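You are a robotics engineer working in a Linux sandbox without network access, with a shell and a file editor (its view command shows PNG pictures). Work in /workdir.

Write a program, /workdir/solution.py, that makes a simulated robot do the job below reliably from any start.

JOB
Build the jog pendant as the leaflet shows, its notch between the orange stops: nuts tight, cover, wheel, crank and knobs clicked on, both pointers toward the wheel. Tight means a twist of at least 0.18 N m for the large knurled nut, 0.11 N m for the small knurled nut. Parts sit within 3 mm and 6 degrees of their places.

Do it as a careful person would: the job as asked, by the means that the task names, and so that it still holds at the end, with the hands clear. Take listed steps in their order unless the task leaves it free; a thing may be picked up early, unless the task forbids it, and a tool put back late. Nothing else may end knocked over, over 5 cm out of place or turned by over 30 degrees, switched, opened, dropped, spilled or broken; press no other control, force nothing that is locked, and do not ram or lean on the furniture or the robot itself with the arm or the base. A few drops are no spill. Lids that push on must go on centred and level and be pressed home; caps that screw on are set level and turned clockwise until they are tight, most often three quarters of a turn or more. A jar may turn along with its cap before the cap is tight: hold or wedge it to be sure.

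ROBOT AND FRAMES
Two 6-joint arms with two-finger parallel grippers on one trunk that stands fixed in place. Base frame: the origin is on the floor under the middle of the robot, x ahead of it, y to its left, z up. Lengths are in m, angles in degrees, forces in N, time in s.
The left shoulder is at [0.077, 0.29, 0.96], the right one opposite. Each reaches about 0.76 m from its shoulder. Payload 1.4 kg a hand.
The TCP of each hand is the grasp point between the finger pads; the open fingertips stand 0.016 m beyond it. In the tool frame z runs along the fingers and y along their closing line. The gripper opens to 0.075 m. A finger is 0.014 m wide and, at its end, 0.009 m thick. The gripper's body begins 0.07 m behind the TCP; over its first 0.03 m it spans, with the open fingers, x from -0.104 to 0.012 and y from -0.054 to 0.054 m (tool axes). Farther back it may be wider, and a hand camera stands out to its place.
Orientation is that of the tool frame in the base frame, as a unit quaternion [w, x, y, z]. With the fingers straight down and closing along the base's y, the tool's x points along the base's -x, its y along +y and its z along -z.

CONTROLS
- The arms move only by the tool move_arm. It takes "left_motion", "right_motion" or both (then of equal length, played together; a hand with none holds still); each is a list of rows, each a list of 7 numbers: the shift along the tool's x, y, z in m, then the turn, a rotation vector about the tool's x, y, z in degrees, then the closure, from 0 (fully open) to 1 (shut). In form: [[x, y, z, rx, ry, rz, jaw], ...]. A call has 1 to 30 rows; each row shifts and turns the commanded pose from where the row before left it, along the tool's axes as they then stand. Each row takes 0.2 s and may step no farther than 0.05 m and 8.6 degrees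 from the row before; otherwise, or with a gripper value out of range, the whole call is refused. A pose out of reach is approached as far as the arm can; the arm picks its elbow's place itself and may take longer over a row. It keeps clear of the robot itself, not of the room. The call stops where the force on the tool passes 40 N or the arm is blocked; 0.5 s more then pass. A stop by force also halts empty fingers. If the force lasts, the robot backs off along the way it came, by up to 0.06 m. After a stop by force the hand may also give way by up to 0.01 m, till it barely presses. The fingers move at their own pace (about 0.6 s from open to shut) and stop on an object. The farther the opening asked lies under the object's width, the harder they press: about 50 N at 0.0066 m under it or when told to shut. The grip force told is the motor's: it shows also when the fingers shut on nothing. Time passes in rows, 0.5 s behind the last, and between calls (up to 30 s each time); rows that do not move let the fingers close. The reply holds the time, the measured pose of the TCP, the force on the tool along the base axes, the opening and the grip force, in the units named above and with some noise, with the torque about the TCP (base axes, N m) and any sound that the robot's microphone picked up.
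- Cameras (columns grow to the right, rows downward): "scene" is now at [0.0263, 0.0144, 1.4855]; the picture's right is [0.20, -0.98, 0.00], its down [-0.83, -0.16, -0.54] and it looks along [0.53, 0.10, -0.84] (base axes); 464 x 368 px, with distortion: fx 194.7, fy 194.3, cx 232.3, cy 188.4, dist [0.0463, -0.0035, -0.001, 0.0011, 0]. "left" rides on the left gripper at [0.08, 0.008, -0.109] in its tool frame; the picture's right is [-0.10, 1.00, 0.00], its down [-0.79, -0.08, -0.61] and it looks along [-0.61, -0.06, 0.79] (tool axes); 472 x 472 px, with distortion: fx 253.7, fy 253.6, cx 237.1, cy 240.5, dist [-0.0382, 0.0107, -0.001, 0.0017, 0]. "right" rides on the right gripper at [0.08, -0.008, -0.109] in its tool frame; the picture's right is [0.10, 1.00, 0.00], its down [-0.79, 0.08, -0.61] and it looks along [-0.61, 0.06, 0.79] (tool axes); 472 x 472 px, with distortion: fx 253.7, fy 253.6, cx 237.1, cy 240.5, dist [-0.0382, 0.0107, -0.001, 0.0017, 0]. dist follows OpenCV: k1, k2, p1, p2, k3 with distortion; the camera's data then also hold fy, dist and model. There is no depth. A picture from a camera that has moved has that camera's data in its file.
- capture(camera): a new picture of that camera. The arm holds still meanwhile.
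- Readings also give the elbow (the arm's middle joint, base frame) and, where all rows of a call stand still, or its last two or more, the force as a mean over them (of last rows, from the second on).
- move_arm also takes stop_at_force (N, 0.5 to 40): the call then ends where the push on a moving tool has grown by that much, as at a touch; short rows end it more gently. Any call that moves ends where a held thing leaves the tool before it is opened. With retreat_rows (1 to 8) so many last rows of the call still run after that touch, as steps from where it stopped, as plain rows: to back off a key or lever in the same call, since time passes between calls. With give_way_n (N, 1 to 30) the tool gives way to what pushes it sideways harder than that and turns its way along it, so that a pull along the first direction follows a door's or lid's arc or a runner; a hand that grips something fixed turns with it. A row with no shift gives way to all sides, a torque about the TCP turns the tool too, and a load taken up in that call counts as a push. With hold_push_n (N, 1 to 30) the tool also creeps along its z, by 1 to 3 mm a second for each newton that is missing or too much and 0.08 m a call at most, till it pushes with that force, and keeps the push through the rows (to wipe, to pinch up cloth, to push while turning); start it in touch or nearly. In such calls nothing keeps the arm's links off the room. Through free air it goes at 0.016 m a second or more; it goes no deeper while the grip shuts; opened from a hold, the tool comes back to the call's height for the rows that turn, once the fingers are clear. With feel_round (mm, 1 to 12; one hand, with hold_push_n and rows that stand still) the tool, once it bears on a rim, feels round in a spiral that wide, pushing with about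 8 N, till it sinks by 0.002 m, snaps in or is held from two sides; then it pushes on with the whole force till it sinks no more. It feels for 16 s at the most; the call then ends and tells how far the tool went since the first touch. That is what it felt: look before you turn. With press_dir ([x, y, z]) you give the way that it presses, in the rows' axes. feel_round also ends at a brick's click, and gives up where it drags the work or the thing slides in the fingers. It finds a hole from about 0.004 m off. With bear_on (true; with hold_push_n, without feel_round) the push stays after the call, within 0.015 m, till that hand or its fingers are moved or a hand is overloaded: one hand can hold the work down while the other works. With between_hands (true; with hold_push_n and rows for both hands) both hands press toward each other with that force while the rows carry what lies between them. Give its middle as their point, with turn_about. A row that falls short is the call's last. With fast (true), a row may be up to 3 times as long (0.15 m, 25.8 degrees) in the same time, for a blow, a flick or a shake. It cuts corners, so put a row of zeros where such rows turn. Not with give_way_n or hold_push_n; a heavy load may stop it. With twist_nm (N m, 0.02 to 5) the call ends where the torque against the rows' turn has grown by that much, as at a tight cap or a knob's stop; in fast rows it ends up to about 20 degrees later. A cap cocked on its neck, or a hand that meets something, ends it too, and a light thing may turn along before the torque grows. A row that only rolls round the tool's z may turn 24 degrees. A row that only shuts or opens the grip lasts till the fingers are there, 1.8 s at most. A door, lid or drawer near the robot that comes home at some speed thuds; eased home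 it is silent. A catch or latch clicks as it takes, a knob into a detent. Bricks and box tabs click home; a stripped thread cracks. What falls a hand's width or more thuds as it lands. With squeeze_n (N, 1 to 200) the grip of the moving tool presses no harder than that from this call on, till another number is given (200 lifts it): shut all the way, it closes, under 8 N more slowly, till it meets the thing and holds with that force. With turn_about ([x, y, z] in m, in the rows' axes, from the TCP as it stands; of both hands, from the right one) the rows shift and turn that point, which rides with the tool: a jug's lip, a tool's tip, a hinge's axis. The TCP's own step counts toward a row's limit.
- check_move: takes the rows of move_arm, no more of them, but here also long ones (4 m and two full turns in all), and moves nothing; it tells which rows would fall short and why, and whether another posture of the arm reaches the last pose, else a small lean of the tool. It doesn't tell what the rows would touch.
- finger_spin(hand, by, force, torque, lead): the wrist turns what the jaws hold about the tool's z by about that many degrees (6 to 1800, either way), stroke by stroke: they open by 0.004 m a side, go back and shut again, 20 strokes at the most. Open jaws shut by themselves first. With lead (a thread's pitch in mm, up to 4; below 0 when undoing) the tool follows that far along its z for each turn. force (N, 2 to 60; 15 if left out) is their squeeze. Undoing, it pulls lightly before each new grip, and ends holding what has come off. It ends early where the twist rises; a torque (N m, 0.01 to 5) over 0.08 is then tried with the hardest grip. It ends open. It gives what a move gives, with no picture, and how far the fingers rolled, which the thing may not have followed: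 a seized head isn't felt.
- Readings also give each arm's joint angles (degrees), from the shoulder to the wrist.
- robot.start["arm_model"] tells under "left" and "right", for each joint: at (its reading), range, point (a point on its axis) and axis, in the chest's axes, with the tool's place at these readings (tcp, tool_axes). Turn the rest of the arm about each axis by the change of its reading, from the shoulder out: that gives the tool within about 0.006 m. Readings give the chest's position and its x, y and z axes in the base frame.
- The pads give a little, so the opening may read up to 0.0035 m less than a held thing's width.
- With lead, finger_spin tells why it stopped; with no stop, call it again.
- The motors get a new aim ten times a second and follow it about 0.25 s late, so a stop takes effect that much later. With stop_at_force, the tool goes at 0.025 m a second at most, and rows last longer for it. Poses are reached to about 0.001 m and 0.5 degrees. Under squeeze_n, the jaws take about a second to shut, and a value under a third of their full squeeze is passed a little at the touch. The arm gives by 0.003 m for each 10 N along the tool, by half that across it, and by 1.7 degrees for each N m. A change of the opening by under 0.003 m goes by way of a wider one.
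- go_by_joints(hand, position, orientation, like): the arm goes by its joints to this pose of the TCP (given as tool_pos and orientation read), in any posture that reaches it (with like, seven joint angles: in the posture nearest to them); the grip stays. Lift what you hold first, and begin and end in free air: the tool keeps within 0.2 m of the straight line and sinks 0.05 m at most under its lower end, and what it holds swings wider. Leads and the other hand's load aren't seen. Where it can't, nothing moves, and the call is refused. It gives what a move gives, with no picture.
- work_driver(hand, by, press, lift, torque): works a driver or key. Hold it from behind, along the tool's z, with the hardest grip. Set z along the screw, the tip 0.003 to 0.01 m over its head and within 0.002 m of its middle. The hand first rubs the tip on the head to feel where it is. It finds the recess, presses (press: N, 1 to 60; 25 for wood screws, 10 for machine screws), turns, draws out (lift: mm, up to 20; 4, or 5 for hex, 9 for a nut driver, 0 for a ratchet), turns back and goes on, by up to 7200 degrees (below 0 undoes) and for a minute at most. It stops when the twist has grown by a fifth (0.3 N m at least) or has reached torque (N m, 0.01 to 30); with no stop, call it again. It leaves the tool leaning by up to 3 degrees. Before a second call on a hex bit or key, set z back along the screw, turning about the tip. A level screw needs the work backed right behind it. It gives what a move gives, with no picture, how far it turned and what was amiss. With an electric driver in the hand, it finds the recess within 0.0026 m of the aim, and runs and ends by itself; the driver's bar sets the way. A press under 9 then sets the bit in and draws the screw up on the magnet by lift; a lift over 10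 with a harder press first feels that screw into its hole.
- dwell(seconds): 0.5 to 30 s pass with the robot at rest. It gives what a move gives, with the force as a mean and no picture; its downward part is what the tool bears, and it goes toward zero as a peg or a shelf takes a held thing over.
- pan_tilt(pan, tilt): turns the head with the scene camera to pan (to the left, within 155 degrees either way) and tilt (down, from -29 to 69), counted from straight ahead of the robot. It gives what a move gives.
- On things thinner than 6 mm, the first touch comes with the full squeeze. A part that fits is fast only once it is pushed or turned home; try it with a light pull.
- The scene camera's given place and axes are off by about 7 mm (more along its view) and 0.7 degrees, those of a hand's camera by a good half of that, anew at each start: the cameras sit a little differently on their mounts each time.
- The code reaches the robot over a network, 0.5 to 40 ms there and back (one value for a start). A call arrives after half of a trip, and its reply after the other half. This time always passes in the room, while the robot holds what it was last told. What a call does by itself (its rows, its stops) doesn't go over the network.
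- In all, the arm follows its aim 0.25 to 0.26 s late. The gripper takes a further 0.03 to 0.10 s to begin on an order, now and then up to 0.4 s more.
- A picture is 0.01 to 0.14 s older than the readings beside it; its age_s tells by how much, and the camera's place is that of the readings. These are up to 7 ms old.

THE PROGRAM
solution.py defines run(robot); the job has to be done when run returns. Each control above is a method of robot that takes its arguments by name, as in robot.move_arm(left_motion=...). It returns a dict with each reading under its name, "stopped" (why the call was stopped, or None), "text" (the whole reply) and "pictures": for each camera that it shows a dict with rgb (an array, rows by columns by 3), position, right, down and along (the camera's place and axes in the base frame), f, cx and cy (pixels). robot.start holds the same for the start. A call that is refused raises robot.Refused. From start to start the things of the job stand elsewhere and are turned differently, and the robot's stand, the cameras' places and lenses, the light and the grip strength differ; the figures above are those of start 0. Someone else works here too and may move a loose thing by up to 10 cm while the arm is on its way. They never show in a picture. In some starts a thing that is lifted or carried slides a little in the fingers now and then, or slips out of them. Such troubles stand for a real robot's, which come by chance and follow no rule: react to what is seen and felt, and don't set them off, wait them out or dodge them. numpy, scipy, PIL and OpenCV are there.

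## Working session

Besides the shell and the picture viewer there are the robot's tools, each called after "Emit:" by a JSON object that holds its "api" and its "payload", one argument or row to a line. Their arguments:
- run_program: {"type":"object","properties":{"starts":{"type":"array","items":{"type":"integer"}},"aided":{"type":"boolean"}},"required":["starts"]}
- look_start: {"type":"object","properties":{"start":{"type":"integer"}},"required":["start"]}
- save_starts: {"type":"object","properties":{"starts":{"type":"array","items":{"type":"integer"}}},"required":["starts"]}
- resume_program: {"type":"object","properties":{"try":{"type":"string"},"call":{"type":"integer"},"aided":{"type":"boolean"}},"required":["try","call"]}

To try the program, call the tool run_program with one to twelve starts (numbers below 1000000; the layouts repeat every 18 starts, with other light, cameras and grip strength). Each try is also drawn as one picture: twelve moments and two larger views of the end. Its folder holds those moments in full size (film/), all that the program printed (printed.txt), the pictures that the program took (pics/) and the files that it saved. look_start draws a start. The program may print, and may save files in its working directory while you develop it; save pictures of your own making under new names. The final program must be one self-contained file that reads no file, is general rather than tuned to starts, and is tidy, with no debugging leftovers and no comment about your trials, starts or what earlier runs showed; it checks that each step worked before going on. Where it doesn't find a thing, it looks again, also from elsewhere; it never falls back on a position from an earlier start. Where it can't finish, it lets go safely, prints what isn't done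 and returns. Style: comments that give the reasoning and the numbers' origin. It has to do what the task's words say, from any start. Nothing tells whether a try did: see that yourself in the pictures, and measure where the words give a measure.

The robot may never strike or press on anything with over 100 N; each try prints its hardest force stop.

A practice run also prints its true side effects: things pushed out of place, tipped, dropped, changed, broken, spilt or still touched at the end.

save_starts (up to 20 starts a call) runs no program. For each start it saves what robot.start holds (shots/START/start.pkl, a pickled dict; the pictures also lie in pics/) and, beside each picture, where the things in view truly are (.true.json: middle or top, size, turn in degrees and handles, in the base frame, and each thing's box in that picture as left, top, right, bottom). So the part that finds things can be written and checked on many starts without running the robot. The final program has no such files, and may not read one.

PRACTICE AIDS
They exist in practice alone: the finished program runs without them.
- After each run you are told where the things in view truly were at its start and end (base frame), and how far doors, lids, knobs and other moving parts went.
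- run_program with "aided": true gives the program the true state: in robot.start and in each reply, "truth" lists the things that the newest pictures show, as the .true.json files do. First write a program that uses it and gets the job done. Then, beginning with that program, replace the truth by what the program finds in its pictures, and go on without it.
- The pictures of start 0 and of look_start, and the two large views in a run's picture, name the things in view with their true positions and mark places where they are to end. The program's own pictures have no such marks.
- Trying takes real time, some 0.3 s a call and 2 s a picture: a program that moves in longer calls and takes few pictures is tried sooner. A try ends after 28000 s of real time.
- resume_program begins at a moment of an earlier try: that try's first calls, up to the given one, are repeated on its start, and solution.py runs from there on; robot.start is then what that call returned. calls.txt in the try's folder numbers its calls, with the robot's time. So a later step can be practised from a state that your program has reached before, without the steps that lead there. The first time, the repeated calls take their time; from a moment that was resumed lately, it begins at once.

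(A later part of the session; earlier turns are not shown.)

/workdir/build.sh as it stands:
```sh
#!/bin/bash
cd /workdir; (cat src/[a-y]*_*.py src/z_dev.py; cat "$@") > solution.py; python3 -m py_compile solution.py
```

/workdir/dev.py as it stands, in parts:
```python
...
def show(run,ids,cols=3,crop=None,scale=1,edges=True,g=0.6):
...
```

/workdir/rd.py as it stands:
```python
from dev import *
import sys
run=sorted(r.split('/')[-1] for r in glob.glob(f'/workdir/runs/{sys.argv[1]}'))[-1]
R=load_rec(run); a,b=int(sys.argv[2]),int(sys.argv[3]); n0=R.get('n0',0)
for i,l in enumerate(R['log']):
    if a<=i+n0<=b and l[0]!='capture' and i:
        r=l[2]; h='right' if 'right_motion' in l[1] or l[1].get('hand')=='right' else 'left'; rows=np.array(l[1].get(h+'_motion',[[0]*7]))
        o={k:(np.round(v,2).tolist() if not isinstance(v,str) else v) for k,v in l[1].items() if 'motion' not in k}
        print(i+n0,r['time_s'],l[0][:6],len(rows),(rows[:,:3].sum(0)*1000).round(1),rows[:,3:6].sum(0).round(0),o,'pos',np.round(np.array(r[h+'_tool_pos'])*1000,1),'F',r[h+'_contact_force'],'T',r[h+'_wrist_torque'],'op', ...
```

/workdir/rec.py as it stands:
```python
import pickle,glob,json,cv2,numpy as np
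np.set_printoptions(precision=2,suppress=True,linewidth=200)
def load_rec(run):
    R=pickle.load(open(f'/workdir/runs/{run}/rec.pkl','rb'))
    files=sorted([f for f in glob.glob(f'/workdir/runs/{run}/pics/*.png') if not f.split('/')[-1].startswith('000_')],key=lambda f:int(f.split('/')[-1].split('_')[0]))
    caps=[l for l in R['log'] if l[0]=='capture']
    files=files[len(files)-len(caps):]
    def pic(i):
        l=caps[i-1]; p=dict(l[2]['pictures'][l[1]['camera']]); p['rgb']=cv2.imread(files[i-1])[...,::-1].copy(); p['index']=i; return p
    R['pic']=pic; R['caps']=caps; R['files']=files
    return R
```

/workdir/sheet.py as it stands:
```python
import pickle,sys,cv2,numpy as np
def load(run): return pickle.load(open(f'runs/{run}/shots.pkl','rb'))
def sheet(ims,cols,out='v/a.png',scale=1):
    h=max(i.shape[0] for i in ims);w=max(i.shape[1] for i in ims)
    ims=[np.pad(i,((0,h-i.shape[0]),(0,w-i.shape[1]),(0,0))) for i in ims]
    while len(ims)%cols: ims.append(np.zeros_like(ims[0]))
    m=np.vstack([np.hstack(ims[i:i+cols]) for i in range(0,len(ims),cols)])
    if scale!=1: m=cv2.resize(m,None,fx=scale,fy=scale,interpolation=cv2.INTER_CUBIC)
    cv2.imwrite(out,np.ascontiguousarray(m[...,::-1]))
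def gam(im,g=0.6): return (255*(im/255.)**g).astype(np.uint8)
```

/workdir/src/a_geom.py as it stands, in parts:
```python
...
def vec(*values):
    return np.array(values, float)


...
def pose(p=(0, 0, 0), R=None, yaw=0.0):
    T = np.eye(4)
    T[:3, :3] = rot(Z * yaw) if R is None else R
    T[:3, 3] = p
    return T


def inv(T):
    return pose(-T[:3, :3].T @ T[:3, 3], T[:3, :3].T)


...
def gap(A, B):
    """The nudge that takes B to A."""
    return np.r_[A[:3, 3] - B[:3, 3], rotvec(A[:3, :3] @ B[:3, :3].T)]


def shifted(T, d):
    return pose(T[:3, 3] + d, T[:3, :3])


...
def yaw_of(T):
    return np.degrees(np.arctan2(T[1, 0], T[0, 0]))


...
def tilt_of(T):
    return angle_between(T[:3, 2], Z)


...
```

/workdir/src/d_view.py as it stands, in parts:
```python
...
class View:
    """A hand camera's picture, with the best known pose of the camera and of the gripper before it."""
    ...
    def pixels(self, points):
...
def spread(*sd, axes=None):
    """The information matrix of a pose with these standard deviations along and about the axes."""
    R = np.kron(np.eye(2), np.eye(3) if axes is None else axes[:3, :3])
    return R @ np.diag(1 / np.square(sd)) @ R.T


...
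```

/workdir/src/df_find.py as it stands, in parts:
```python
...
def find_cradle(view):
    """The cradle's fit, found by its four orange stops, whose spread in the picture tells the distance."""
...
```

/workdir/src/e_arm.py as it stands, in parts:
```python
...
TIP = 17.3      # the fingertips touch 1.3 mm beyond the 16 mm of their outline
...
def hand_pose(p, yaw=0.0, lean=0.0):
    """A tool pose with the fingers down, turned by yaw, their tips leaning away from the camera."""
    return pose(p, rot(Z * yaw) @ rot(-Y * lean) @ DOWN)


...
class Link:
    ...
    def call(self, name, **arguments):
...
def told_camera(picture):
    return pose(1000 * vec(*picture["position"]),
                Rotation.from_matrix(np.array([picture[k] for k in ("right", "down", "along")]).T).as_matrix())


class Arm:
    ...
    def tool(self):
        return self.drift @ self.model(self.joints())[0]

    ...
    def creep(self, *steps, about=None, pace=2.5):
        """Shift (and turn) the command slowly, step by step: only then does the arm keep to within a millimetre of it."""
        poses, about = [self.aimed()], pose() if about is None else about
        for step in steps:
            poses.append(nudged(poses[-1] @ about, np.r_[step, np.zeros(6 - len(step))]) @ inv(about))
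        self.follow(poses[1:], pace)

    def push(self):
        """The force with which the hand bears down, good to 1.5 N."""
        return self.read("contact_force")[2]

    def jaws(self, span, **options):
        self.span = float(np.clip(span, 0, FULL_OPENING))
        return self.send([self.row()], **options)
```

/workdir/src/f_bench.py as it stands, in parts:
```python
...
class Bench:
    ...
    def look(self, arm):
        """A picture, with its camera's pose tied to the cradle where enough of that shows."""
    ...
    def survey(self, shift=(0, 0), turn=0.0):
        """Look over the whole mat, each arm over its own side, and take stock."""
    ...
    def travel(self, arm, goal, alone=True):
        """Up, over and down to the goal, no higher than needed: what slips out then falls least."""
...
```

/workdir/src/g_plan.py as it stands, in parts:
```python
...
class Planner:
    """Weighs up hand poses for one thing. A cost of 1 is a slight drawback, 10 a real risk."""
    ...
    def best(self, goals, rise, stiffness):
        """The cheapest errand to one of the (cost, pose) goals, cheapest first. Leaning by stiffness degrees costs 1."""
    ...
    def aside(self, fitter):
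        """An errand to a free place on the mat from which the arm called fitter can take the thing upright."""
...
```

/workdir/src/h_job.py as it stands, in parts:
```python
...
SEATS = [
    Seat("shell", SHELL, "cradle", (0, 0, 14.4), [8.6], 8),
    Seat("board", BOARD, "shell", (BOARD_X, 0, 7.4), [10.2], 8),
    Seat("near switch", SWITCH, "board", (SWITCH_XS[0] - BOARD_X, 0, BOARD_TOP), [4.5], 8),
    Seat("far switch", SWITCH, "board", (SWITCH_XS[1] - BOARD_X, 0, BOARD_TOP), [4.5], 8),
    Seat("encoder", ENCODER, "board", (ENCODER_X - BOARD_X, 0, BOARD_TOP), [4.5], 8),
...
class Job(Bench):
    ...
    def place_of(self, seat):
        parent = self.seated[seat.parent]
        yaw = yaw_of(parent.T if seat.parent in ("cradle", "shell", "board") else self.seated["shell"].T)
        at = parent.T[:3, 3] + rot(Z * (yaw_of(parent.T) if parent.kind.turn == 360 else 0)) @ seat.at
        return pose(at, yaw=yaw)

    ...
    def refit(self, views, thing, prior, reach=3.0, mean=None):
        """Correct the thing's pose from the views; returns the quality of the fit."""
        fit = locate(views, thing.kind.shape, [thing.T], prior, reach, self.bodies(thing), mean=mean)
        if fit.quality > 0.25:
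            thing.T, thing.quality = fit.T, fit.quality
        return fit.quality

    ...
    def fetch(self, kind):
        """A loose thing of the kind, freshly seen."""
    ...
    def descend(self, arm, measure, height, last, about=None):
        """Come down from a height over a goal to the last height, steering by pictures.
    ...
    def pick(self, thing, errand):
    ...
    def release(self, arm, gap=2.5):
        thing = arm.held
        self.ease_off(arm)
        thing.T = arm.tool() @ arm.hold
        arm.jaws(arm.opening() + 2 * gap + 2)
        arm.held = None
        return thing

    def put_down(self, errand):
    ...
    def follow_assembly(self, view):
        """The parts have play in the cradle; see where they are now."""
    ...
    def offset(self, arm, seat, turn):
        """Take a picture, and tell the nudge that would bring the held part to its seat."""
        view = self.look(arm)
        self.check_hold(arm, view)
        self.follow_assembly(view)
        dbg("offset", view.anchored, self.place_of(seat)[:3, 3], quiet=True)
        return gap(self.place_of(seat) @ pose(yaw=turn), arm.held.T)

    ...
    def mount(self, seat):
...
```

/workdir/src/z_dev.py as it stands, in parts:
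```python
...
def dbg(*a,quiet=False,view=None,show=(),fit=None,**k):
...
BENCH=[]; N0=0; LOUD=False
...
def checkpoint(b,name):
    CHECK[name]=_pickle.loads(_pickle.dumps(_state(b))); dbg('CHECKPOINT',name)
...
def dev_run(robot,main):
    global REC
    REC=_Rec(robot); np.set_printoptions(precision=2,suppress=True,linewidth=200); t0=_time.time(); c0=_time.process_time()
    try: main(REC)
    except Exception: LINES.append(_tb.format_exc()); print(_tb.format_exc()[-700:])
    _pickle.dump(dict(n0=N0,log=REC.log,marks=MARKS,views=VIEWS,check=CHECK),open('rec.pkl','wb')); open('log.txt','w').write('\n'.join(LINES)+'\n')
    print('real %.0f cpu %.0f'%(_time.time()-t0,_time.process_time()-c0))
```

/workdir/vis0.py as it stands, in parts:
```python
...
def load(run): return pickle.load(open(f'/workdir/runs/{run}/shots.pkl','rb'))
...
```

Emit:
{"api": "resume_program", "payload": {
  "try": "017_start5",
  "call": 471,
  "aided": true
}}

```text
start 5: the program ran to its end; ended at 683 s after 63 calls; force stops 0; side effects: jog collar0 is still touched; picture: runs/018_start5/film.png
truly, at the start (base frame, m): back shell middle [0.39, 0.247, 0.749], turned -100.0 degrees; circuit board middle [0.395, 0.4, 0.762], turned -133.0 degrees; round encoder middle [0.526, 0.483, 0.763], turned -7.0 degrees; rotary switch middle [0.524, 0.233, 0.76], turned 132.0 degrees; cable gland middle [0.547, 0.351, 0.747], turned -97.0 degrees; scale ring middle [0.563, -0.16, 0.743], turned -112.0 degrees; front cover middle [0.402, 0.019, 0.746], turned -88.0 degrees; large knurled nut middle [0.407, -0.092, 0.744], turned 103.0 degrees; hand wheel middle [0.48, -0.075, 0.747], turned 59.0 degrees; crank handle middle [0.528, 0.12, 0.753], turned 140.0 degrees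; small knurled nut middle [0.405, -0.193, 0.744], turned -79.0 degrees; small knurled nut middle [0.481, -0.217, 0.744], turned 121.0 degrees; selector knob middle [0.513, 0.038, 0.748], turned -102.0 degrees; selector knob middle [0.576, 0.048, 0.748], turned -90.0 degrees; handwheel pendant middle [0.41, -0.618, 1.022], turned -94.0 degrees; assembly cradle middle [0.4, 0.13, 0.752], turned -90.0 degrees
truly, at the end (base frame, m): back shell middle [0.4, 0.13, 0.763], turned -90.0 degrees; circuit board middle [0.406, 0.131, 0.77], turned -89.0 degrees; round encoder middle [0.526, 0.483, 0.763], turned -7.0 degrees; rotary switch middle [0.566, 0.419, 0.76], turned 70.0 degrees; rotary switch middle [0.356, 0.131, 0.783], turned 91.0 degrees; cable gland middle [0.547, 0.351, 0.747], turned -97.0 degrees; scale ring middle [0.446, 0.129, 0.776], turned -81.0 degrees; front cover middle [0.402, 0.019, 0.746], turned -88.0 degrees; large knurled nut middle [0.407, -0.092, 0.744], turned 103.0 degrees; hand wheel middle [0.48, -0.075, 0.747], turned 59.0 degrees; crank handle middle [0.528, 0.12, 0.753], turned 140.0 degrees; small knurled nut middle [0.36, 0.136, 0.807], turned -138.0 degrees; small knurled nut middle [0.481, -0.217, 0.744], turned 121.0 degrees; selector knob middle [0.513, 0.038, 0.748], turned -102.0 degrees; assembly cradle middle [0.4, 0.13, 0.752], turned -90.0 degrees; ring peg middle [0.335, -0.075, 0.748], turned -90.0 degrees
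0.008, 0.378, 0.926, -0.001]
right_contact_force: [-1.0, -1.9, 2.2]
right_mean force: [-2.36, -3.76, 1.89]
right_wrist_torque: [-0.01, 0.02, -0.02]
right_opening: 0.0225
right_gripper_force: 19.4
right_joint angles: [50.2, 72.2, 0.0, 26.8, 81.3, 89.1, 94.5]
right_elbow: [0.2329, -0.0904, 1.041]
chest position: [-0.0001, 0.0005, 0.9589]
chest axes: [[1.0, 0.0, 0.0], [0.0, 1.0, 0.0], [0.0, 0.0, 1.0]]
head pan, tilt: [16.8, 63.8]
fingers rolled: 0.0
strokes: 0
stopped: the wrist has no room to roll
0.008, 0.377, 0.926, -0.003]
right_contact_force: [-0.4, -1.4, 2.0]
right_mean force: [-1.53, -2.56, 1.81]
right_wrist_torque: [-0.01, 0.03, 0.04]
right_opening: 0.0225
right_gripper_force: 19.5
right_joint angles: [50.2, 72.8, 0.0, 25.6, 82.0, 89.1, 94.6]
right_elbow: [0.2337, -0.0916, 1.0385]
chest position: [-0.0001, 0.0005, 0.9589]
chest axes: [[1.0, 0.0, 0.0], [0.0, 1.0, 0.0], [0.0, 0.0, 1.0]]
head pan, tilt: [16.8, 63.8]
fingers rolled: 0.0
strokes: 0
stopped: the wrist has no room to roll
 [-0.006, 0.377, 0.926, -0.002]
right_contact_force: [-1.0, -2.3, 1.4]
right_mean force: [-1.42, -2.58, 1.57]
right_wrist_torque: [0.0, 0.03, 0.0]
right_opening: 0.0225
right_gripper_force: 18.8
right_joint angles: [50.3, 72.1, 0.0, 27.1, 81.2, 89.4, 94.6]
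right_elbow: [0.2325, -0.0904, 1.0399]
chest position: [-0.0001, 0.0005, 0.9589]
chest axes: [[1.0, 0.0, 0.0], [0.0, 1.0, 0.0], [0.0, 0.0, 1.0]]
head pan, tilt: [16.8, 63.8]
fingers rolled: 0.0
strokes: 0
stopped: the wrist has no room to roll
real 85 cpu 11
```

```bash
cd /workdir
cat > t_nut.py <<'E'
def tr(b,tag):
    for t in b.link.state.get('truth',[]):
        if 'nut' in t['name'] and t['centre'][2]>.77: dbg('  truth',tag,t['name'],np.array(t['centre'])*1000,t['yaw'],t['tilt'],{k:v for k,v in t.items() if k not in('name','centre','size','yaw','tilt','foot_top_z','box')})
def put_nut(b,seat):
    thing=b.fetch(seat.kind)
    for k in range(3):
        planner,place=Planner(b,thing),b.place_of(seat)
        goals=[(0,place@pose(yaw=yaw)) for yaw in range(0,360,15)]
        errand=planner.best(goals,31,15)
        dbg('errand',errand and (errand.arm.side,errand.cost,180-tilt_of(errand.grasp)))
        if errand is None or errand.cost>8:
            d=planner.aside(b.arms[0]); b.pick(thing,d); b.put_down(d); thing=b.fetch(seat.kind); continue
        break
    b.pick(thing,errand); arm=errand.arm
    turn=yaw_of(inv(place)@errand.goal)
    b.travel(arm,shifted(errand.goal,Z*31)@inv(arm.hold))
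    miss=b.descend(arm,lambda:b.offset(arm,seat,turn),31,22,arm.hold)
    miss=b.descend(arm,lambda:b.offset(arm,seat,turn),22,12,arm.hold)
    checkpoint(b,'over')
    for k in range(4):
        arm.creep(-Z*4,pace=1); miss=b.offset(arm,seat,turn); dbg('low',miss,arm.push()); tr(b,k)
    b.release(arm); arm.creep(Z*15); v=b.look(arm); tr(b,'released'); q=b.refit([v],thing,spread(1,1,3,3,3,1)); dbg('nut',q,gap(thing.T,place),view=v)
    checkpoint(b,'on')
    return thing
def spin(b,seat,thing):
    arm=b.arms[0]; place=b.place_of(seat)
    goal=lambda: hand_pose(b.place_of(seat)[:3,3]+Z*(TIP+4.5),0)
    arm.jaws(32); b.travel(arm,shifted(goal(),Z*25))
    def measure():
        v=b.look(arm); b.follow_assembly(v); return gap(goal(),arm.tool())
    b.descend(arm,measure,25,15); arm.creep(-Z*15); dbg('at',measure()); checkpoint(b,'grip')
    for k in range(5):
        r=b.link.call('finger_spin',hand=arm.side,by=720,force=15,torque=0.15,lead=0.1)
        dbg('spin',r['time_s'],r['left_joint angles'],r['left_wrist_torque'],r['left_contact_force'],r['left_opening'])
        dbg('at',measure(),view=b.look(arm)); tr(b,'spin')
        if r['stopped']: break
def main(robot):
    b=Job(robot); BENCH[:]=[b]
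    b.find_cradle(); b.survey(); checkpoint(b,'survey')
    for seat in SEATS[:8]:
        b.mount(seat); checkpoint(b,seat.name)
    spin(b,SEATS[8],put_nut(b,SEATS[8]))
def run(robot): dev_run(robot,main)
E
./build.sh t_nut.py
```

```text
(no output)
```

Emit:
{"api": "run_program", "payload": {
  "starts": [5,13,16,3],
  "aided": true
}}

```text
start 5: the program ran to its end; ended at 148 s after 94 calls; force stops 0; side effects: none; picture: runs/019_start5/film.png
truly, at the start (base frame, m): back shell middle [0.39, 0.247, 0.749], turned -100.0 degrees; circuit board middle [0.395, 0.4, 0.762], turned -133.0 degrees; round encoder middle [0.526, 0.483, 0.763], turned -7.0 degrees; rotary switch middle [0.524, 0.233, 0.76], turned 132.0 degrees; cable gland middle [0.547, 0.351, 0.747], turned -97.0 degrees; scale ring middle [0.563, -0.16, 0.743], turned -112.0 degrees; front cover middle [0.402, 0.019, 0.746], turned -88.0 degrees; large knurled nut middle [0.407, -0.092, 0.744], turned 103.0 degrees; hand wheel middle [0.48, -0.075, 0.747], turned 59.0 degrees; crank handle middle [0.528, 0.12, 0.753], turned 140.0 degrees; small knurled nut middle [0.405, -0.193, 0.744], turned -79.0 degrees; small knurled nut middle [0.481, -0.217, 0.744], turned 121.0 degrees; selector knob middle [0.513, 0.038, 0.748], turned -102.0 degrees; selector knob middle [0.576, 0.048, 0.748], turned -90.0 degrees; handwheel pendant middle [0.41, -0.618, 1.022], turned -94.0 degrees; assembly cradle middle [0.4, 0.13, 0.752], turned -90.0 degrees
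truly, at the end (base frame, m): back shell middle [0.386, 0.249, 0.749], turned -99.0 degrees; circuit board middle [0.395, 0.4, 0.762], turned -133.0 degrees; round encoder middle [0.526, 0.483, 0.763], turned -7.0 degrees; rotary switch middle [0.549, 0.421, 0.76], turned 86.0 degrees; rotary switch middle [0.524, 0.233, 0.76], turned 132.0 degrees; cable gland middle [0.547, 0.351, 0.747], turned -97.0 degrees; scale ring middle [0.563, -0.16, 0.743], turned -112.0 degrees; front cover middle [0.402, 0.019, 0.746], turned -88.0 degrees; large knurled nut middle [0.407, -0.092, 0.744], turned 103.0 degrees; hand wheel middle [0.48, -0.075, 0.747], turned 59.0 degrees; small knurled nut middle [0.405, -0.193, 0.744], turned -79.0 degrees; small knurled nut middle [0.481, -0.217, 0.744], turned 121.0 degrees; selector knob middle [0.513, 0.038, 0.748], turned -102.0 degrees; selector knob middle [0.576, 0.048, 0.748], turned -90.0 degrees; board rest middle [0.354, 0.348, 0.748], turned -82.0 degrees; assembly cradle middle [0.4, 0.13, 0.752], turned -90.0 degrees
~^^^^^^^^^^^^^^
  File "solution.py", line 1753, in insert
    self.travel(arm, shifted(errand.goal, Z * height) @ inv(arm.hold))
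    ~~~~~~~~~~~^^^^^^^^^^^^^^^^^^^^^^^^^^^^^^^^^^^^^^^^^^^^^^^^^^^^^^^
  File "solution.py", line 1429, in travel
    arm.move(T, pace=28.0 if arm.held else 40.0)
    ~~~~~~~~^^^^^^^^^^^^^^^^^^^^^^^^^^^^^^^^^^^^
  File "solution.py", line 1196, in move
    self.follow([goal], pace)
    ~~~~~~~~~~~^^^^^^^^^^^^^^
  File "solution.py", line 1191, in follow
    raise Trouble(f"the {self.side} arm was stopped: {stopped}")
<run_path>.Trouble: the left arm was stopped: stopped in row 6 (left hand): the held thing left the tool; the commanded pose is now the measured one

real 170 cpu 46

start 13: the program ran to its end; ended at 657 s after 504 calls; force stops 0; side effects: jog collar1 is still touched; picture: runs/019_start13/film.png
truly, at the start (base frame, m): back shell middle [0.404, 0.132, 0.749], turned -88.0 degrees; circuit board middle [0.346, 0.212, 0.763], turned -96.0 degrees; round encoder middle [0.454, 0.346, 0.763], turned 45.0 degrees; rotary switch middle [0.327, 0.306, 0.76], turned -71.0 degrees; rotary switch middle [0.525, 0.102, 0.76], turned -176.0 degrees; cable gland middle [0.467, 0.221, 0.747], turned 0.0 degrees; scale ring middle [0.537, -0.252, 0.743], turned 91.0 degrees; front cover middle [0.405, -0.097, 0.746], turned -86.0 degrees; large knurled nut middle [0.41, -0.164, 0.744], turned -94.0 degrees; hand wheel middle [0.472, -0.173, 0.747], turned -79.0 degrees; crank handle middle [0.39, -0.206, 0.753], turned 53.0 degrees; small knurled nut middle [0.38, -0.279, 0.744], turned -67.0 degrees; small knurled nut middle [0.439, -0.249, 0.744], turned -55.0 degrees; selector knob middle [0.542, 0.018, 0.748], turned -114.0 degrees; selector knob middle [0.567, -0.079, 0.748], turned -68.0 degrees; ring peg middle [0.335,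 -0.175, 0.748], turned -90.0 degrees
truly, at the end (base frame, m): back shell middle [0.4, 0.03, 0.763], turned -90.0 degrees; circuit board middle [0.406, 0.03, 0.77], turned -90.0 degrees; round encoder middle [0.447, 0.031, 0.786], turned 2.0 degrees; rotary switch middle [0.391, 0.03, 0.783], turned -90.0 degrees; rotary switch middle [0.357, 0.03, 0.783], turned -180.0 degrees; cable gland middle [0.311, 0.03, 0.765], turned -90.0 degrees; scale ring middle [0.447, 0.031, 0.788], turned 35.0 degrees; front cover middle [0.4, 0.03, 0.779], turned -90.0 degrees; large knurled nut middle [0.41, -0.164, 0.744], turned -94.0 degrees; hand wheel middle [0.472, -0.173, 0.747], turned -79.0 degrees; crank handle middle [0.39, -0.206, 0.753], turned 53.0 degrees; small knurled nut middle [0.358, 0.032, 0.797], turned -26.0 degrees; selector knob middle [0.542, 0.018, 0.748], turned -114.0 degrees; selector knob middle [0.567, -0.079, 0.748], turned -68.0 degrees; assembly cradle middle [0.4, 0.03, 0.752], turned -90.0 degrees; board rest middle [0.375, 0.24, 0.748], turned -90.0 degrees
^^^^^
  File "solution.py", line 1894, in put_nut
    miss=b.descend(arm,lambda:b.offset(arm,seat,turn),22,12,arm.hold)
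  File "solution.py", line 1639, in descend
    miss = measure() + np.r_[Z * height, 0, 0, 0]
           ~~~~~~~^^
  File "solution.py", line 1894, in <lambda>
    miss=b.descend(arm,lambda:b.offset(arm,seat,turn),22,12,arm.hold)
                              ~~~~~~~~^^^^^^^^^^^^^^^
  File "solution.py", line 1744, in offset
    self.check_hold(arm, view)
    ~~~~~~~~~~~~~~~^^^^^^^^^^^
  File "solution.py", line 1710, in check_hold
    raise Trouble(f"the {thing.kind.name} is no longer seen in the fingers")
<run_path>.Trouble: the small nut is no longer seen in the fingers

real 640 cpu 99

start 16: the program ran to its end; ended at 323 s after 235 calls; force stops 0; side effects: jog switch0 is still touched; picture: runs/019_start16/film.png
truly, at the start (base frame, m): back shell middle [0.407, 0.293, 0.749], turned -73.0 degrees; circuit board middle [0.392, 0.407, 0.763], turned 38.0 degrees; round encoder middle [0.547, 0.366, 0.763], turned -139.0 degrees; rotary switch middle [0.546, 0.508, 0.76], turned -21.0 degrees; cable gland middle [0.327, 0.4, 0.747], turned -143.0 degrees; scale ring middle [0.37, -0.175, 0.743], turned 32.0 degrees; front cover middle [0.417, 0.051, 0.746], turned -85.0 degrees; large knurled nut middle [0.442, -0.03, 0.744], turned -84.0 degrees; hand wheel middle [0.515, -0.034, 0.747], turned -85.0 degrees; crank handle middle [0.609, -0.092, 0.753], turned 75.0 degrees; small knurled nut middle [0.467, -0.145, 0.744], turned -74.0 degrees; small knurled nut middle [0.459, -0.082, 0.744], turned 120.0 degrees; selector knob middle [0.561, 0.044, 0.748], turned -111.0 degrees; step knob middle [0.402, -0.559, 1.001], turned to -0.0 degrees (shut 0.0, open -90.0); axis knob middle [0.431, -0.556, 1.03], turned to -0.0 degrees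 (shut 0.0, open -135.0); handwheel pendant middle [0.46, -0.568, 1.022], turned -94.0 degrees
truly, at the end (base frame, m): back shell middle [0.45, 0.18, 0.763], turned -90.0 degrees; circuit board middle [0.457, 0.18, 0.77], turned -90.0 degrees; round encoder middle [0.547, 0.366, 0.763], turned -139.0 degrees; rotary switch middle [0.437, 0.18, 0.796], turned -91.0 degrees; rotary switch middle [0.41, 0.18, 0.785], turned -89.0 degrees; cable gland middle [0.327, 0.4, 0.747], turned -143.0 degrees; scale ring middle [0.37, -0.175, 0.743], turned 32.0 degrees; front cover middle [0.417, 0.051, 0.746], turned -85.0 degrees; large knurled nut middle [0.442, -0.03, 0.744], turned -84.0 degrees; hand wheel middle [0.515, -0.034, 0.747], turned -85.0 degrees; crank handle middle [0.609, -0.092, 0.753], turned 75.0 degrees; small knurled nut middle [0.459, -0.082, 0.744], turned 120.0 degrees; selector knob middle [0.562, 0.099, 0.748], turned -24.0 degrees; selector knob middle [0.561, 0.044, 0.748], turned -111.0 degrees; assembly cradle middle [0.45, 0.18, 0.752], turned -90.0 degrees; board rest middle [0.425, 0.39, 0.748], turned -90.0 degrees
truly, parts that move: step knob turns from 0 (shut) to -90 (open) degrees: -0 at the start, -0 to -0 on the way, -0 at the end; axis knob turns from 0 (shut) to -135 (open) degrees: -0 at the start, -0 to -0 on the way, -0 at the end
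scend(arm, lambda: self.offset(arm, seat, turn), height, level + 3, arm.hold)
  File "solution.py", line 1639, in descend
    miss = measure() + np.r_[Z * height, 0, 0, 0]
           ~~~~~~~^^
  File "solution.py", line 1756, in <lambda>
    miss = self.descend(arm, lambda: self.offset(arm, seat, turn), height, level + 3, arm.hold)
                                     ~~~~~~~~~~~^^^^^^^^^^^^^^^^^
  File "solution.py", line 1744, in offset
    self.check_hold(arm, view)
    ~~~~~~~~~~~~~~~^^^^^^^^^^^
  File "solution.py", line 1710, in check_hold
    raise Trouble(f"the {thing.kind.name} is no longer seen in the fingers")
<run_path>.Trouble: the rotary switch is no longer seen in the fingers

real 311 cpu 62

start 3: the program ran to its end; ended at 615 s after 451 calls; force stops 0; side effects: none; picture: runs/019_start3/film.png
truly, at the start (base frame, m): back shell middle [0.511, 0.278, 0.749], turned -91.0 degrees; circuit board middle [0.446, 0.39, 0.765], turned -117.0 degrees; round encoder middle [0.667, 0.41, 0.763], turned -123.0 degrees; rotary switch middle [0.442, 0.53, 0.76], turned 92.0 degrees; rotary switch middle [0.584, 0.444, 0.76], turned -179.0 degrees; cable gland middle [0.583, 0.156, 0.747], turned -3.0 degrees; scale ring middle [0.354, -0.17, 0.743], turned 130.0 degrees; front cover middle [0.415, 0.084, 0.746], turned -90.0 degrees; large knurled nut middle [0.461, -0.061, 0.744], turned -79.0 degrees; hand wheel middle [0.533, -0.012, 0.747], turned -117.0 degrees; small knurled nut middle [0.428, -0.111, 0.744], turned -84.0 degrees; small knurled nut middle [0.532, -0.107, 0.744], turned 138.0 degrees; selector knob middle [0.536, 0.084, 0.748], turned -82.0 degrees; selector knob middle [0.577, 0.045, 0.748], turned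 -94.0 degrees; step knob middle [0.402, -0.559, 1.001], turned to -0.0 degrees (shut 0.0, open -90.0); axis knob middle [0.431, -0.556, 1.03], turned to -0.0 degrees (shut 0.0, open -135.0)
truly, at the end (base frame, m): back shell middle [0.45, 0.18, 0.763], turned -90.0 degrees; round encoder middle [0.497, 0.179, 0.786], turned -155.0 degrees; rotary switch middle [0.441, 0.18, 0.783], turned 89.0 degrees; rotary switch middle [0.407, 0.18, 0.783], turned 179.0 degrees; cable gland middle [0.361, 0.18, 0.765], turned -90.0 degrees; scale ring middle [0.354, -0.17, 0.743], turned 130.0 degrees; front cover middle [0.451, 0.179, 0.78], turned -90.0 degrees; large knurled nut middle [0.461, -0.061, 0.744], turned -79.0 degrees; hand wheel middle [0.533, -0.012, 0.747], turned -117.0 degrees; crank handle middle [0.354, 0.029, 0.753], turned 39.0 degrees; small knurled nut middle [0.428, -0.111, 0.744], turned -84.0 degrees; small knurled nut middle [0.532, -0.107, 0.744], turned 138.0 degrees; selector knob middle [0.536, 0.084, 0.748], turned -82.0 degrees; selector knob middle [0.577, 0.045, 0.748], turned -94.0 degrees; crank block middle [0.38, -0.11, 0.747], turned -90.0 degrees; ring peg middle [0.385, -0.025, 0.748], turned -90.0 degrees
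truly, parts that move: step knob turns from 0 (shut) to -90 (open) degrees: -0 at the start, -0 to -0 on the way, -0 at the end; axis knob turns from 0 (shut) to -135 (open) degrees: -0 at the start, -0 to -0 on the way, -0 at the end
  views = self.look_at(arm, thing.middle, 205 + thing.kind.radius / 2, (-35, 35))
  File "solution.py", line 1286, in look_at
    self.travel(arm, tool)
    ~~~~~~~~~~~^^^^^^^^^^^
  File "solution.py", line 1429, in travel
    arm.move(T, pace=28.0 if arm.held else 40.0)
    ~~~~~~~~^^^^^^^^^^^^^^^^^^^^^^^^^^^^^^^^^^^^
  File "solution.py", line 1196, in move
    self.follow([goal], pace)
    ~~~~~~~~~~~^^^^^^^^^^^^^^
  File "solution.py", line 1191, in follow
    raise Trouble(f"the {self.side} arm was stopped: {stopped}")
<run_path>.Trouble: the right arm was stopped: stopped in row 8 (right hand): the arm was blocked (hand on something outside); the commanded pose is now the measured one

real 553 cpu 90
```

```bash
cd /workdir && sed -i 's/print(_tb.format_exc()\[-700:\])/print(_tb.format_exc().strip().split("\\n")[-1][:200])/' src/z_dev.py; echo 5; ./lg 019_start5 68 100 | grep -v "^ *File\|^[a-z~^]" | head -30; echo 13; ./lg 019_start13 480 510 | head -30; echo 16; ./lg 019_start16 180 240 descend | head -50; echo 3; ./lg 019_start3 425 460 | head -20
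```

```text
5
72 125s inspect back shell 0.66 [-0.1 -0.2 -0.8 -0.3 0.2 0.2] tilt 0.12 [-9.7 117.2 8.5] #34
72 125s errand shell left 0.02 yaw -9.73 lean 0.00 open 71.70
76 132s hover 0.68 [-9.3 116.4 -1.5] #35
76 132s descend 21.76 [1.9 -2.4 2.1 -0.4 -0.1 -0.6]
78 133s hover 0.68 [-9.3 116.4 -1.5] #36
78 133s descend 16.76 [2.0 -0.1 1.0 -0.3 -0.1 0.0]
80 136s hover 0.67 [-9.4 116.4 -1.5] #37
80 136s descend 16.76 [-1.7 1.2 -0.8 0.1 0.2 0.3]
82 137s hover 0.65 [-9.4 116.4 -1.5] #38
82 137s descend 16.76 [-1.6 0.3 -0.5 0.1 0.2 0.3]
84 139s hover 0.67 [-9.4 116.4 -1.4] #39
84 139s descend 16.76 [0 -0.4 0.1 0 -0.1 0.3]
86 140s hover 0.65 [-9.3 116.3 -1.4] #40
88 142s hover 0.67 [-9.2 116.2 -1.4] #41
89 142s hover 0.67 [-9.2 116.1 -1.5] #42
89 142s down [-0.4 -0.1 0 0 0.2 0.3] tips 3.54 0.00
90 144s grip 56.90 57.70
91 144s hold 0.67 [-0.1 -0.1 0.1 0.1 0 -0.0] open 56.90 #43
93 146s hold 0.67 [0 0 0 0.1 0 -0.0] open 56.90 #44
94 148s >> move_arm stopped in row 6 (left hand): the held thing left the tool; the commanded pose is now the measured one
13
481 629s hover 0.52 [38.9 -282.2 -0.0] #201
481 629s descend 10.51 [-1.1 -0.8 -1.1 0 -0.2 0.3]
483 632s hover 0.46 [38.2 -281.3 0.0] #202
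483 632s down [-3.7 -1.1 4.2 -0.3 0.1 0.2] tips -2.95 0.30
484 634s grip 21.30 22.30
485 634s hold 0.47 [-1.0 0.5 0.1 -0.1 0.3 -0.0] open 21.30 #203
487 636s hold 0.57 [0.1 -0.3 0.1 0 0.5 0.0] open 21.30 #204
493 648s hold 0.29 [0.6 -0.1 -0.5 0.1 0.1 -0.0] open 21.30 #205
493 648s offset True [-42.8 -0.1 44.8]
493 648s descend 31 [0.6 -0.3 0 0.3 0.3 0.1]
495 650s hold 0.28 [0.1 -0.3 -0.4 0.3 -0.3 -0.0] open 21.30 #206
495 650s offset True [-42.8 -0.1 44.8]
495 650s descend 26 [-0.1 -0.9 -2.0 -0.1 0.8 0.0]
497 651s hold 0.30 [0.1 0.3 -0.3 0 -0.5 -0.0] open 21.30 #207
497 651s offset True [-42.8 -0.1 44.8]
497 651s descend 22 [0.6 -1.5 -1.1 -0.7 0.5 -0.4]
499 653s hold 0.29 [0.2 -0.4 -0.4 0.3 -0.5 -0.0] open 21.30 #208
499 653s offset True [-42.8 -0.1 44.8]
499 653s descend 22 [-1.0 -0.2 -2.9 -0.7 0.9 -0.0]
500 653s hold 0.30 [0.1 0.3 -0.3 -0.1 -0.1 -0.0] open 21.30 #209
500 653s offset True [-42.8 0 44.8]
500 653s descend 22 [-0.7 -0.3 -3.1 -0.8 0.9 -0.0]
502 655s hold 0.27 [0.2 -0.3 -0.4 0.3 -0.2 0.0] open 21.30 #210
502 655s offset True [-42.8 0 44.8]
502 655s descend 17 [-0.1 0.2 0.4 0.1 0.2 -0.0]
504 657s hold 0.25 [0 0 0 0 0 0.0] open 21.30 #211
16
180 254s hover 0.56 [129.7 285.9 0.2] #77
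180 254s down [-1.0 -0.8 -3.3 -0.1 -0.4 -0.2] tips 11.45 -0.20
181 256s grip 18.50 19.80
182 256s hold 0.50 [-3.9 -0.1 0.8 -0.7 1.6 0.2] open 18.50 #78
184 257s hold 0.52 [0.1 0 0 0 0.4 -0.1] open 18.50 #79
188 267s hold 0.39 [0.1 0 0 -0.1 -0.3 -0.1] open 18.50 #80
188 267s offset True [-44.0 0.4 23.4]
190 268s hold 0.43 [0 0.3 0 -0.3 -0.1 0.3] open 18.50 #81
190 268s offset True [-44.0 0.5 23.4]
192 269s hold 0.43 [0.2 0.3 0.1 -0.4 0.4 0.2] open 18.50 #82
192 269s offset True [-43.9 0.6 23.4]
195 273s hold 0.43 [-0.5 0.1 0.6 -0.3 0.1 0.2] open 18.50 #83
195 273s offset True [-43.9 0.6 23.4]
195 273s standing near switch [-2.8 0.6 -0.3 -0.9 -0.3 0.1] 3.70
199 279s seated near switch 0.42 [1.0 -0.3 2.3 -0.7 2.0 2.0] [-42.9 0.3 25.7] #84
199 279s snapped near switch 0.39 [2.4 -0.4 0 0 0 1.2]
204 287s inspect rotary switch 0.54 [1.1 1.4 1.0 0.2 -0.2 89.4] tilt 0.18 [98.1 333.4 19.3] #86
204 287s errand far switch left 2.08 yaw 68.16 lean 20.00 open 33.80
209 293s hover 0.57 [97.5 332.4 0.2] #87
211 295s hover 0.57 [96.6 335.1 1.0] #88
213 297s hover 0.57 [96.6 334.8 0.4] #89
215 299s hover 0.57 [96.2 335.0 0.1] #90
217 300s hover 0.57 [96.8 335.2 0.9] #91
219 303s hover 0.55 [97.7 333.7 0.6] #92
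221 305s hover 0.58 [97.1 333.3 0.3] #93
223 308s hover 0.59 [97.0 332.9 1.5] #94
224 308s hover 0.57 [97.0 332.9 1.6] #95
224 308s down [0.2 -0.9 -0.6 0.4 0.4 0.5] tips 10.19 0.30
225 310s grip 18.60 19.80
226 310s hold 0.57 [0.4 0 0.2 0 1.0 0.5] open 18.60 #96
228 311s hold 0.54 [0.1 0 0 0.0 0.2 0.0] open 18.60 #97
233 321s hold 0.40 [0 -0.1 0 0.1 -0.2 -0.2] open 18.60 #98
233 321s offset True [-9.8 0.2 23.4]
235 323s hold 0.24 [0 0 0.0 0 0 0.0] open 18.60 #99
3
426 584s hold 0.65 [0.2 0 -0.1 0.1 -0.3 -0.0] open 57.10 #167
426 584s offset True [0.8 0.2 32.7]
426 584s descend 43 [2.7 -0.4 5.7 0.3 0.4 -0.4]
428 585s hold 0.68 [-0.2 0 0.1 0.1 0.2 0.0] open 57.10 #168
428 585s offset True [0.7 0.1 32.7]
428 585s descend 39 [0.7 -0.6 2.4 0.7 -0.4 0.1]
429 585s hold 0.67 [0 0 0 0.1 0 -0.0] open 57.10 #169
429 585s offset True [0.7 0.1 32.7]
429 585s descend 39 [0.7 -0.7 2.5 0.8 -0.4 0.1]
431 586s hold 0.67 [0.1 0 0 0 -0.1 -0.0] open 57.10 #170
431 586s offset True [0.8 0.1 32.7]
431 586s descend 34 [-0.2 -1.6 -3.6 0.4 0.4 0.3]
433 589s hold 0.64 [0.7 0 -0.4 -0.3 -0.1 -0.0] open 57.10 #171
433 589s offset True [0.9 0 32.7]
433 589s descend 29 [0 0.3 -1.9 0.1 0.6 0.2]
435 590s hold 0.67 [-0.7 0 0.3 -0.1 0.2 0.0] open 57.10 #172
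435 590s offset True [0.8 0 32.7]
435 590s descend 24 [0 0.8 1.2 -0.6 -0.4 -0.3]
437 592s hold 0.66 [0 0 0.0 0.1 0.1 0.0] open 57.10 #173
437 592s offset True [1.1 0 32.7]
```

```bash
cd /workdir && ./lg 019_start3 437 460 "offset" | head -20; python3 rd.py 019_start3 448 452 | cut -c1-220; python3 - <<'E'
from dev import *
R=load_rec('019_start13'); ims=[]
show('019_start13',[202,204,205,211],cols=4,crop=(155,130,320,290),scale=2.4); import shutil; shutil.copy('v/a.png','v/m0.png')
show('019_start16',[77,78,80,99],cols=4,crop=(155,130,320,290),scale=2.4)
a,b=cv2.imread('v/m0.png'),cv2.imread('v/a.png'); cv2.imwrite('v/a.png',np.vstack([a,b]))
E
```

```text
437 592s hold 0.66 [0 0 0.0 0.1 0.1 0.0] open 57.10 #173
437 592s descend 20 [0.7 0.7 3.0 -0.8 -0.3 -0.1]
440 596s hold 0.64 [0.7 0 0 -0.1 0 -0.0] open 57.10 #174
440 596s standing cover [1.7 0.4 -1.7 -0.4 -0.5 0.2] 4.00
444 601s seated cover 0.69 [-1.1 -0.4 1.9 0 0.1 -0.2] [0.3 -0.5 34.6] #175
444 601s snapped cover 0.58 [-0.5 -0.5 0 0 0 -0.2]
451 615s >> move_arm stopped in row 8 (right hand): the arm was blocked (hand on something outside); the commanded pose is now the measured one
448 610.9 move_a 5 [-21.2  30.9  14.3] [-6. -4. -0.] {} pos [ 351.8 -202.1  867.6] F [-5.1, -8.3, 18.2] T [-0.71, -0.52, -0.31] op 0.075 
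449 612.5 move_a 5 [-20.4  29.4  12.8] [-7. -4. -1.] {} pos [ 352.8 -201.7  865. ] F [-10.2, -14.5, 21.8] T [-0.89, -0.78, -0.36] op 0.0751 
451 614.7 move_a 13 [-38.3  34.8  10.4] [ -4.  -8. -70.] {} pos [ 319.9 -215.9  879.1] F [-1.0, -0.2, 0.3] T [-0.11, 0.02, -0.01] op 0.075 stopped in row 8 (right hand): the arm was blocked (hand on something outside); t
```

View /workdir/v/a.png

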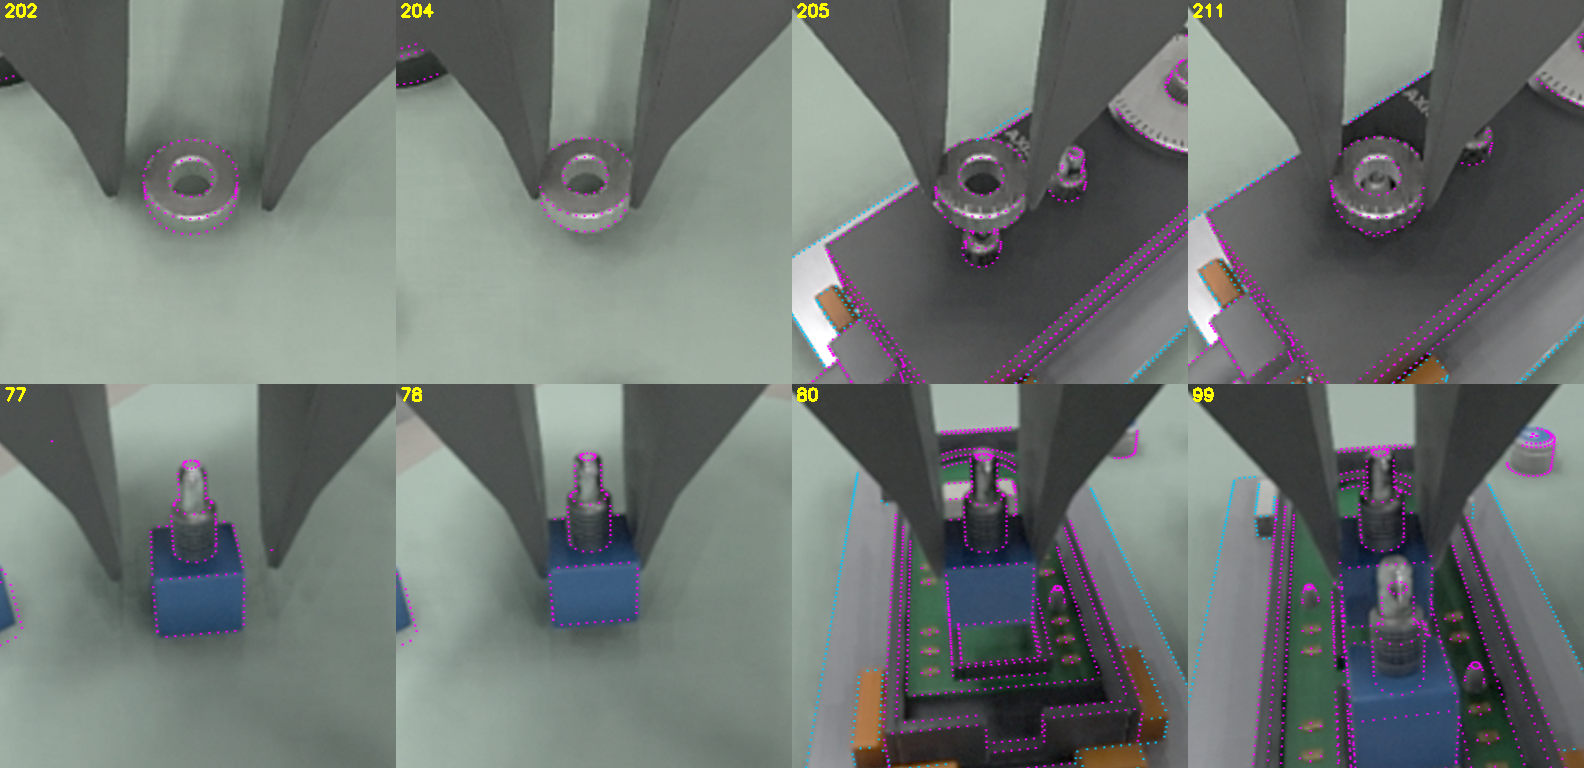

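```bash
cd /workdir && ls runs/019_start3/film | tr '\n' ' '; python3 rd.py 019_start3 444 448 | cut -c1-200; grep -h "heard" runs/019_start*/log.txt | head; python3 - <<'E'
from dev import *
R=load_rec('019_start3')
for i in (446,447,448,449,451):
    l=R['log'][i]; print(i,l[2].get('right_joint angles'),l[2].get('right_elbow'),l[2].get('right_orientation'),l[2].get('left_tool_pos'))
a=cv2.imread('runs/019_start3/film.png'); print(a.shape); h,w=a.shape[:2]
cv2.imwrite('v/a.png',a[int(h*0.52):])
E
```

```text
00_0s.png 01_25s.png 02_51s.png 03_74s.png 04_127s.png 05_158s.png 06_216s.png 07_271s.png 08_338s.png 09_419s.png 10_521s.png 11_615s.png 445 603.8 move_a 5 [ -0.    0.9 -22.1] [0. 0. 0.] {} pos [450.7 177.1 824.3] F [-3.2, 0.8, -2.0] T [0.01, -0.08, 0.01] op 0.0638 
446 606.6 move_a 11 [ 211.2  127.3 -125.9] [-0. -0.  1.] {} pos [237.1 298.5 949.8] F [1.0, -1.0, 0.2] T [0.05, -0.04, 0.07] op 0.0638 
447 609.4 move_a 11 [-140.8  180.8  100.8] [-0. -0.  7.] {} pos [ 351.1 -203.9  868.8] F [-4.4, -5.6, 8.1] T [-0.26, -0.25, -0.2] op 0.075 
448 610.9 move_a 5 [-21.2  30.9  14.3] [-6. -4. -0.] {} pos [ 351.8 -202.1  867.6] F [-5.1, -8.3, 18.2] T [-0.71, -0.52, -0.31] op 0.075 
 451  592s   >> move_arm heard: snap
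446 [-12.8, -11.5, 0.0, 120.7, 70.1, 91.2, -16.0] [0.0296, -0.2916, 1.2201] [0.004, -0.028, 1.0, -0.012] [0.2371, 0.2985, 0.9498]
447 [18.0, 26.3, 0.0, 99.0, 60.6, 95.3, 22.8] [0.1894, -0.2588, 1.1964] [-0.033, 0.039, 0.997, -0.062] [0.237, 0.2984, 0.9497]
448 [18.3, 27.0, 0.0, 98.4, 60.9, 95.6, 23.3] [0.1931, -0.2549, 1.1946] [-0.034, 0.041, 0.996, -0.065] [0.237, 0.2985, 0.9497]
449 [18.5, 27.7, 0.0, 97.6, 61.3, 95.8, 23.7] [0.1937, -0.2553, 1.1936] [-0.036, 0.042, 0.996, -0.068] [0.237, 0.2985, 0.9497]
451 [23.5, 26.9, 0.0, 99.4, 67.8, 100.0, 2.5] [0.1868, -0.2436, 1.1931] [-0.099, -0.191, 0.97, -0.111] [0.2376, 0.2986, 0.9495]
(1000, 1280, 3)
```

View /workdir/v/a.png

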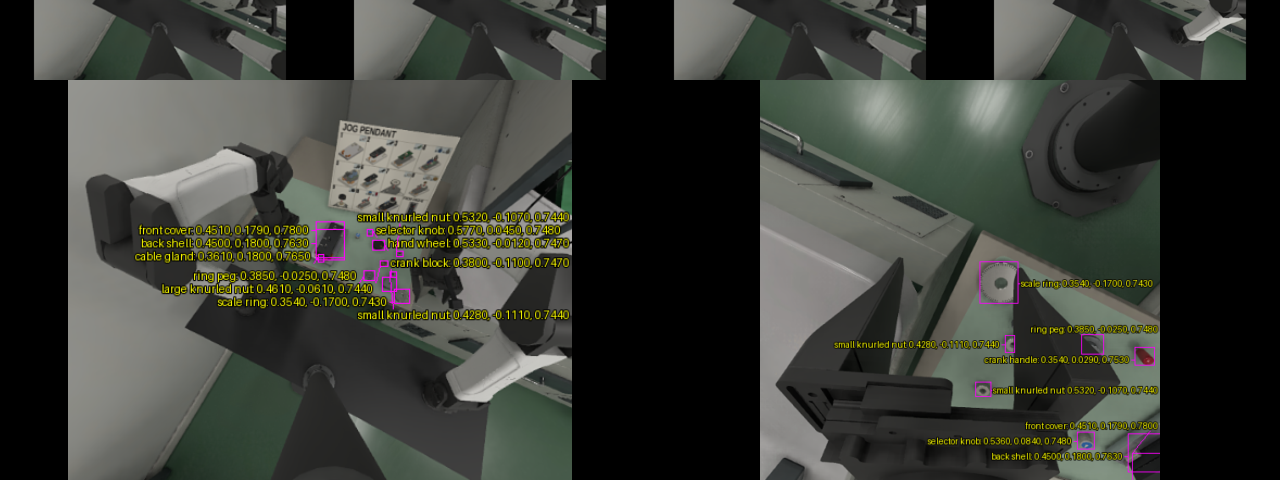

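```bash
cd /workdir && python3 - <<'E'
from dev import *
import pickle
# ortho-projection of scene picture on several heights, with grid, start 3
st=pickle.load(open('shots/3/start.pkl','rb')); ims=[]
p=st['pictures']['scene']; v=View(p,told_camera(p),[])
im=cv2.resize(gam(p['rgb'],0.6),None,fx=2.6,fy=2.6,interpolation=cv2.INTER_CUBIC)
C=vec(450,180,740)
def line(a,b,c):
    pts=v.pixels(np.linspace(vec(*a),vec(*b),20)+C)*2.6
    cv2.polylines(im,[pts.astype(np.int32)],False,c,1)
for y in (-350,-400,385,470): line((-130,y,0),(330,y,0),(255,0,0))
for x in (-130,250): line((x,-400,0),(x,470,0),(255,0,0))
for x,y in ((-50,-400),(250,-400)): line((x,y,-300),(x,y,400),(0,255,255))
for z in (100,200,300): line((-50,-400,z),(250,-400,z),(255,255,0))
cv2.imwrite('v/a.png',im[:,:,::-1])
E
```

```text
(no output)
```

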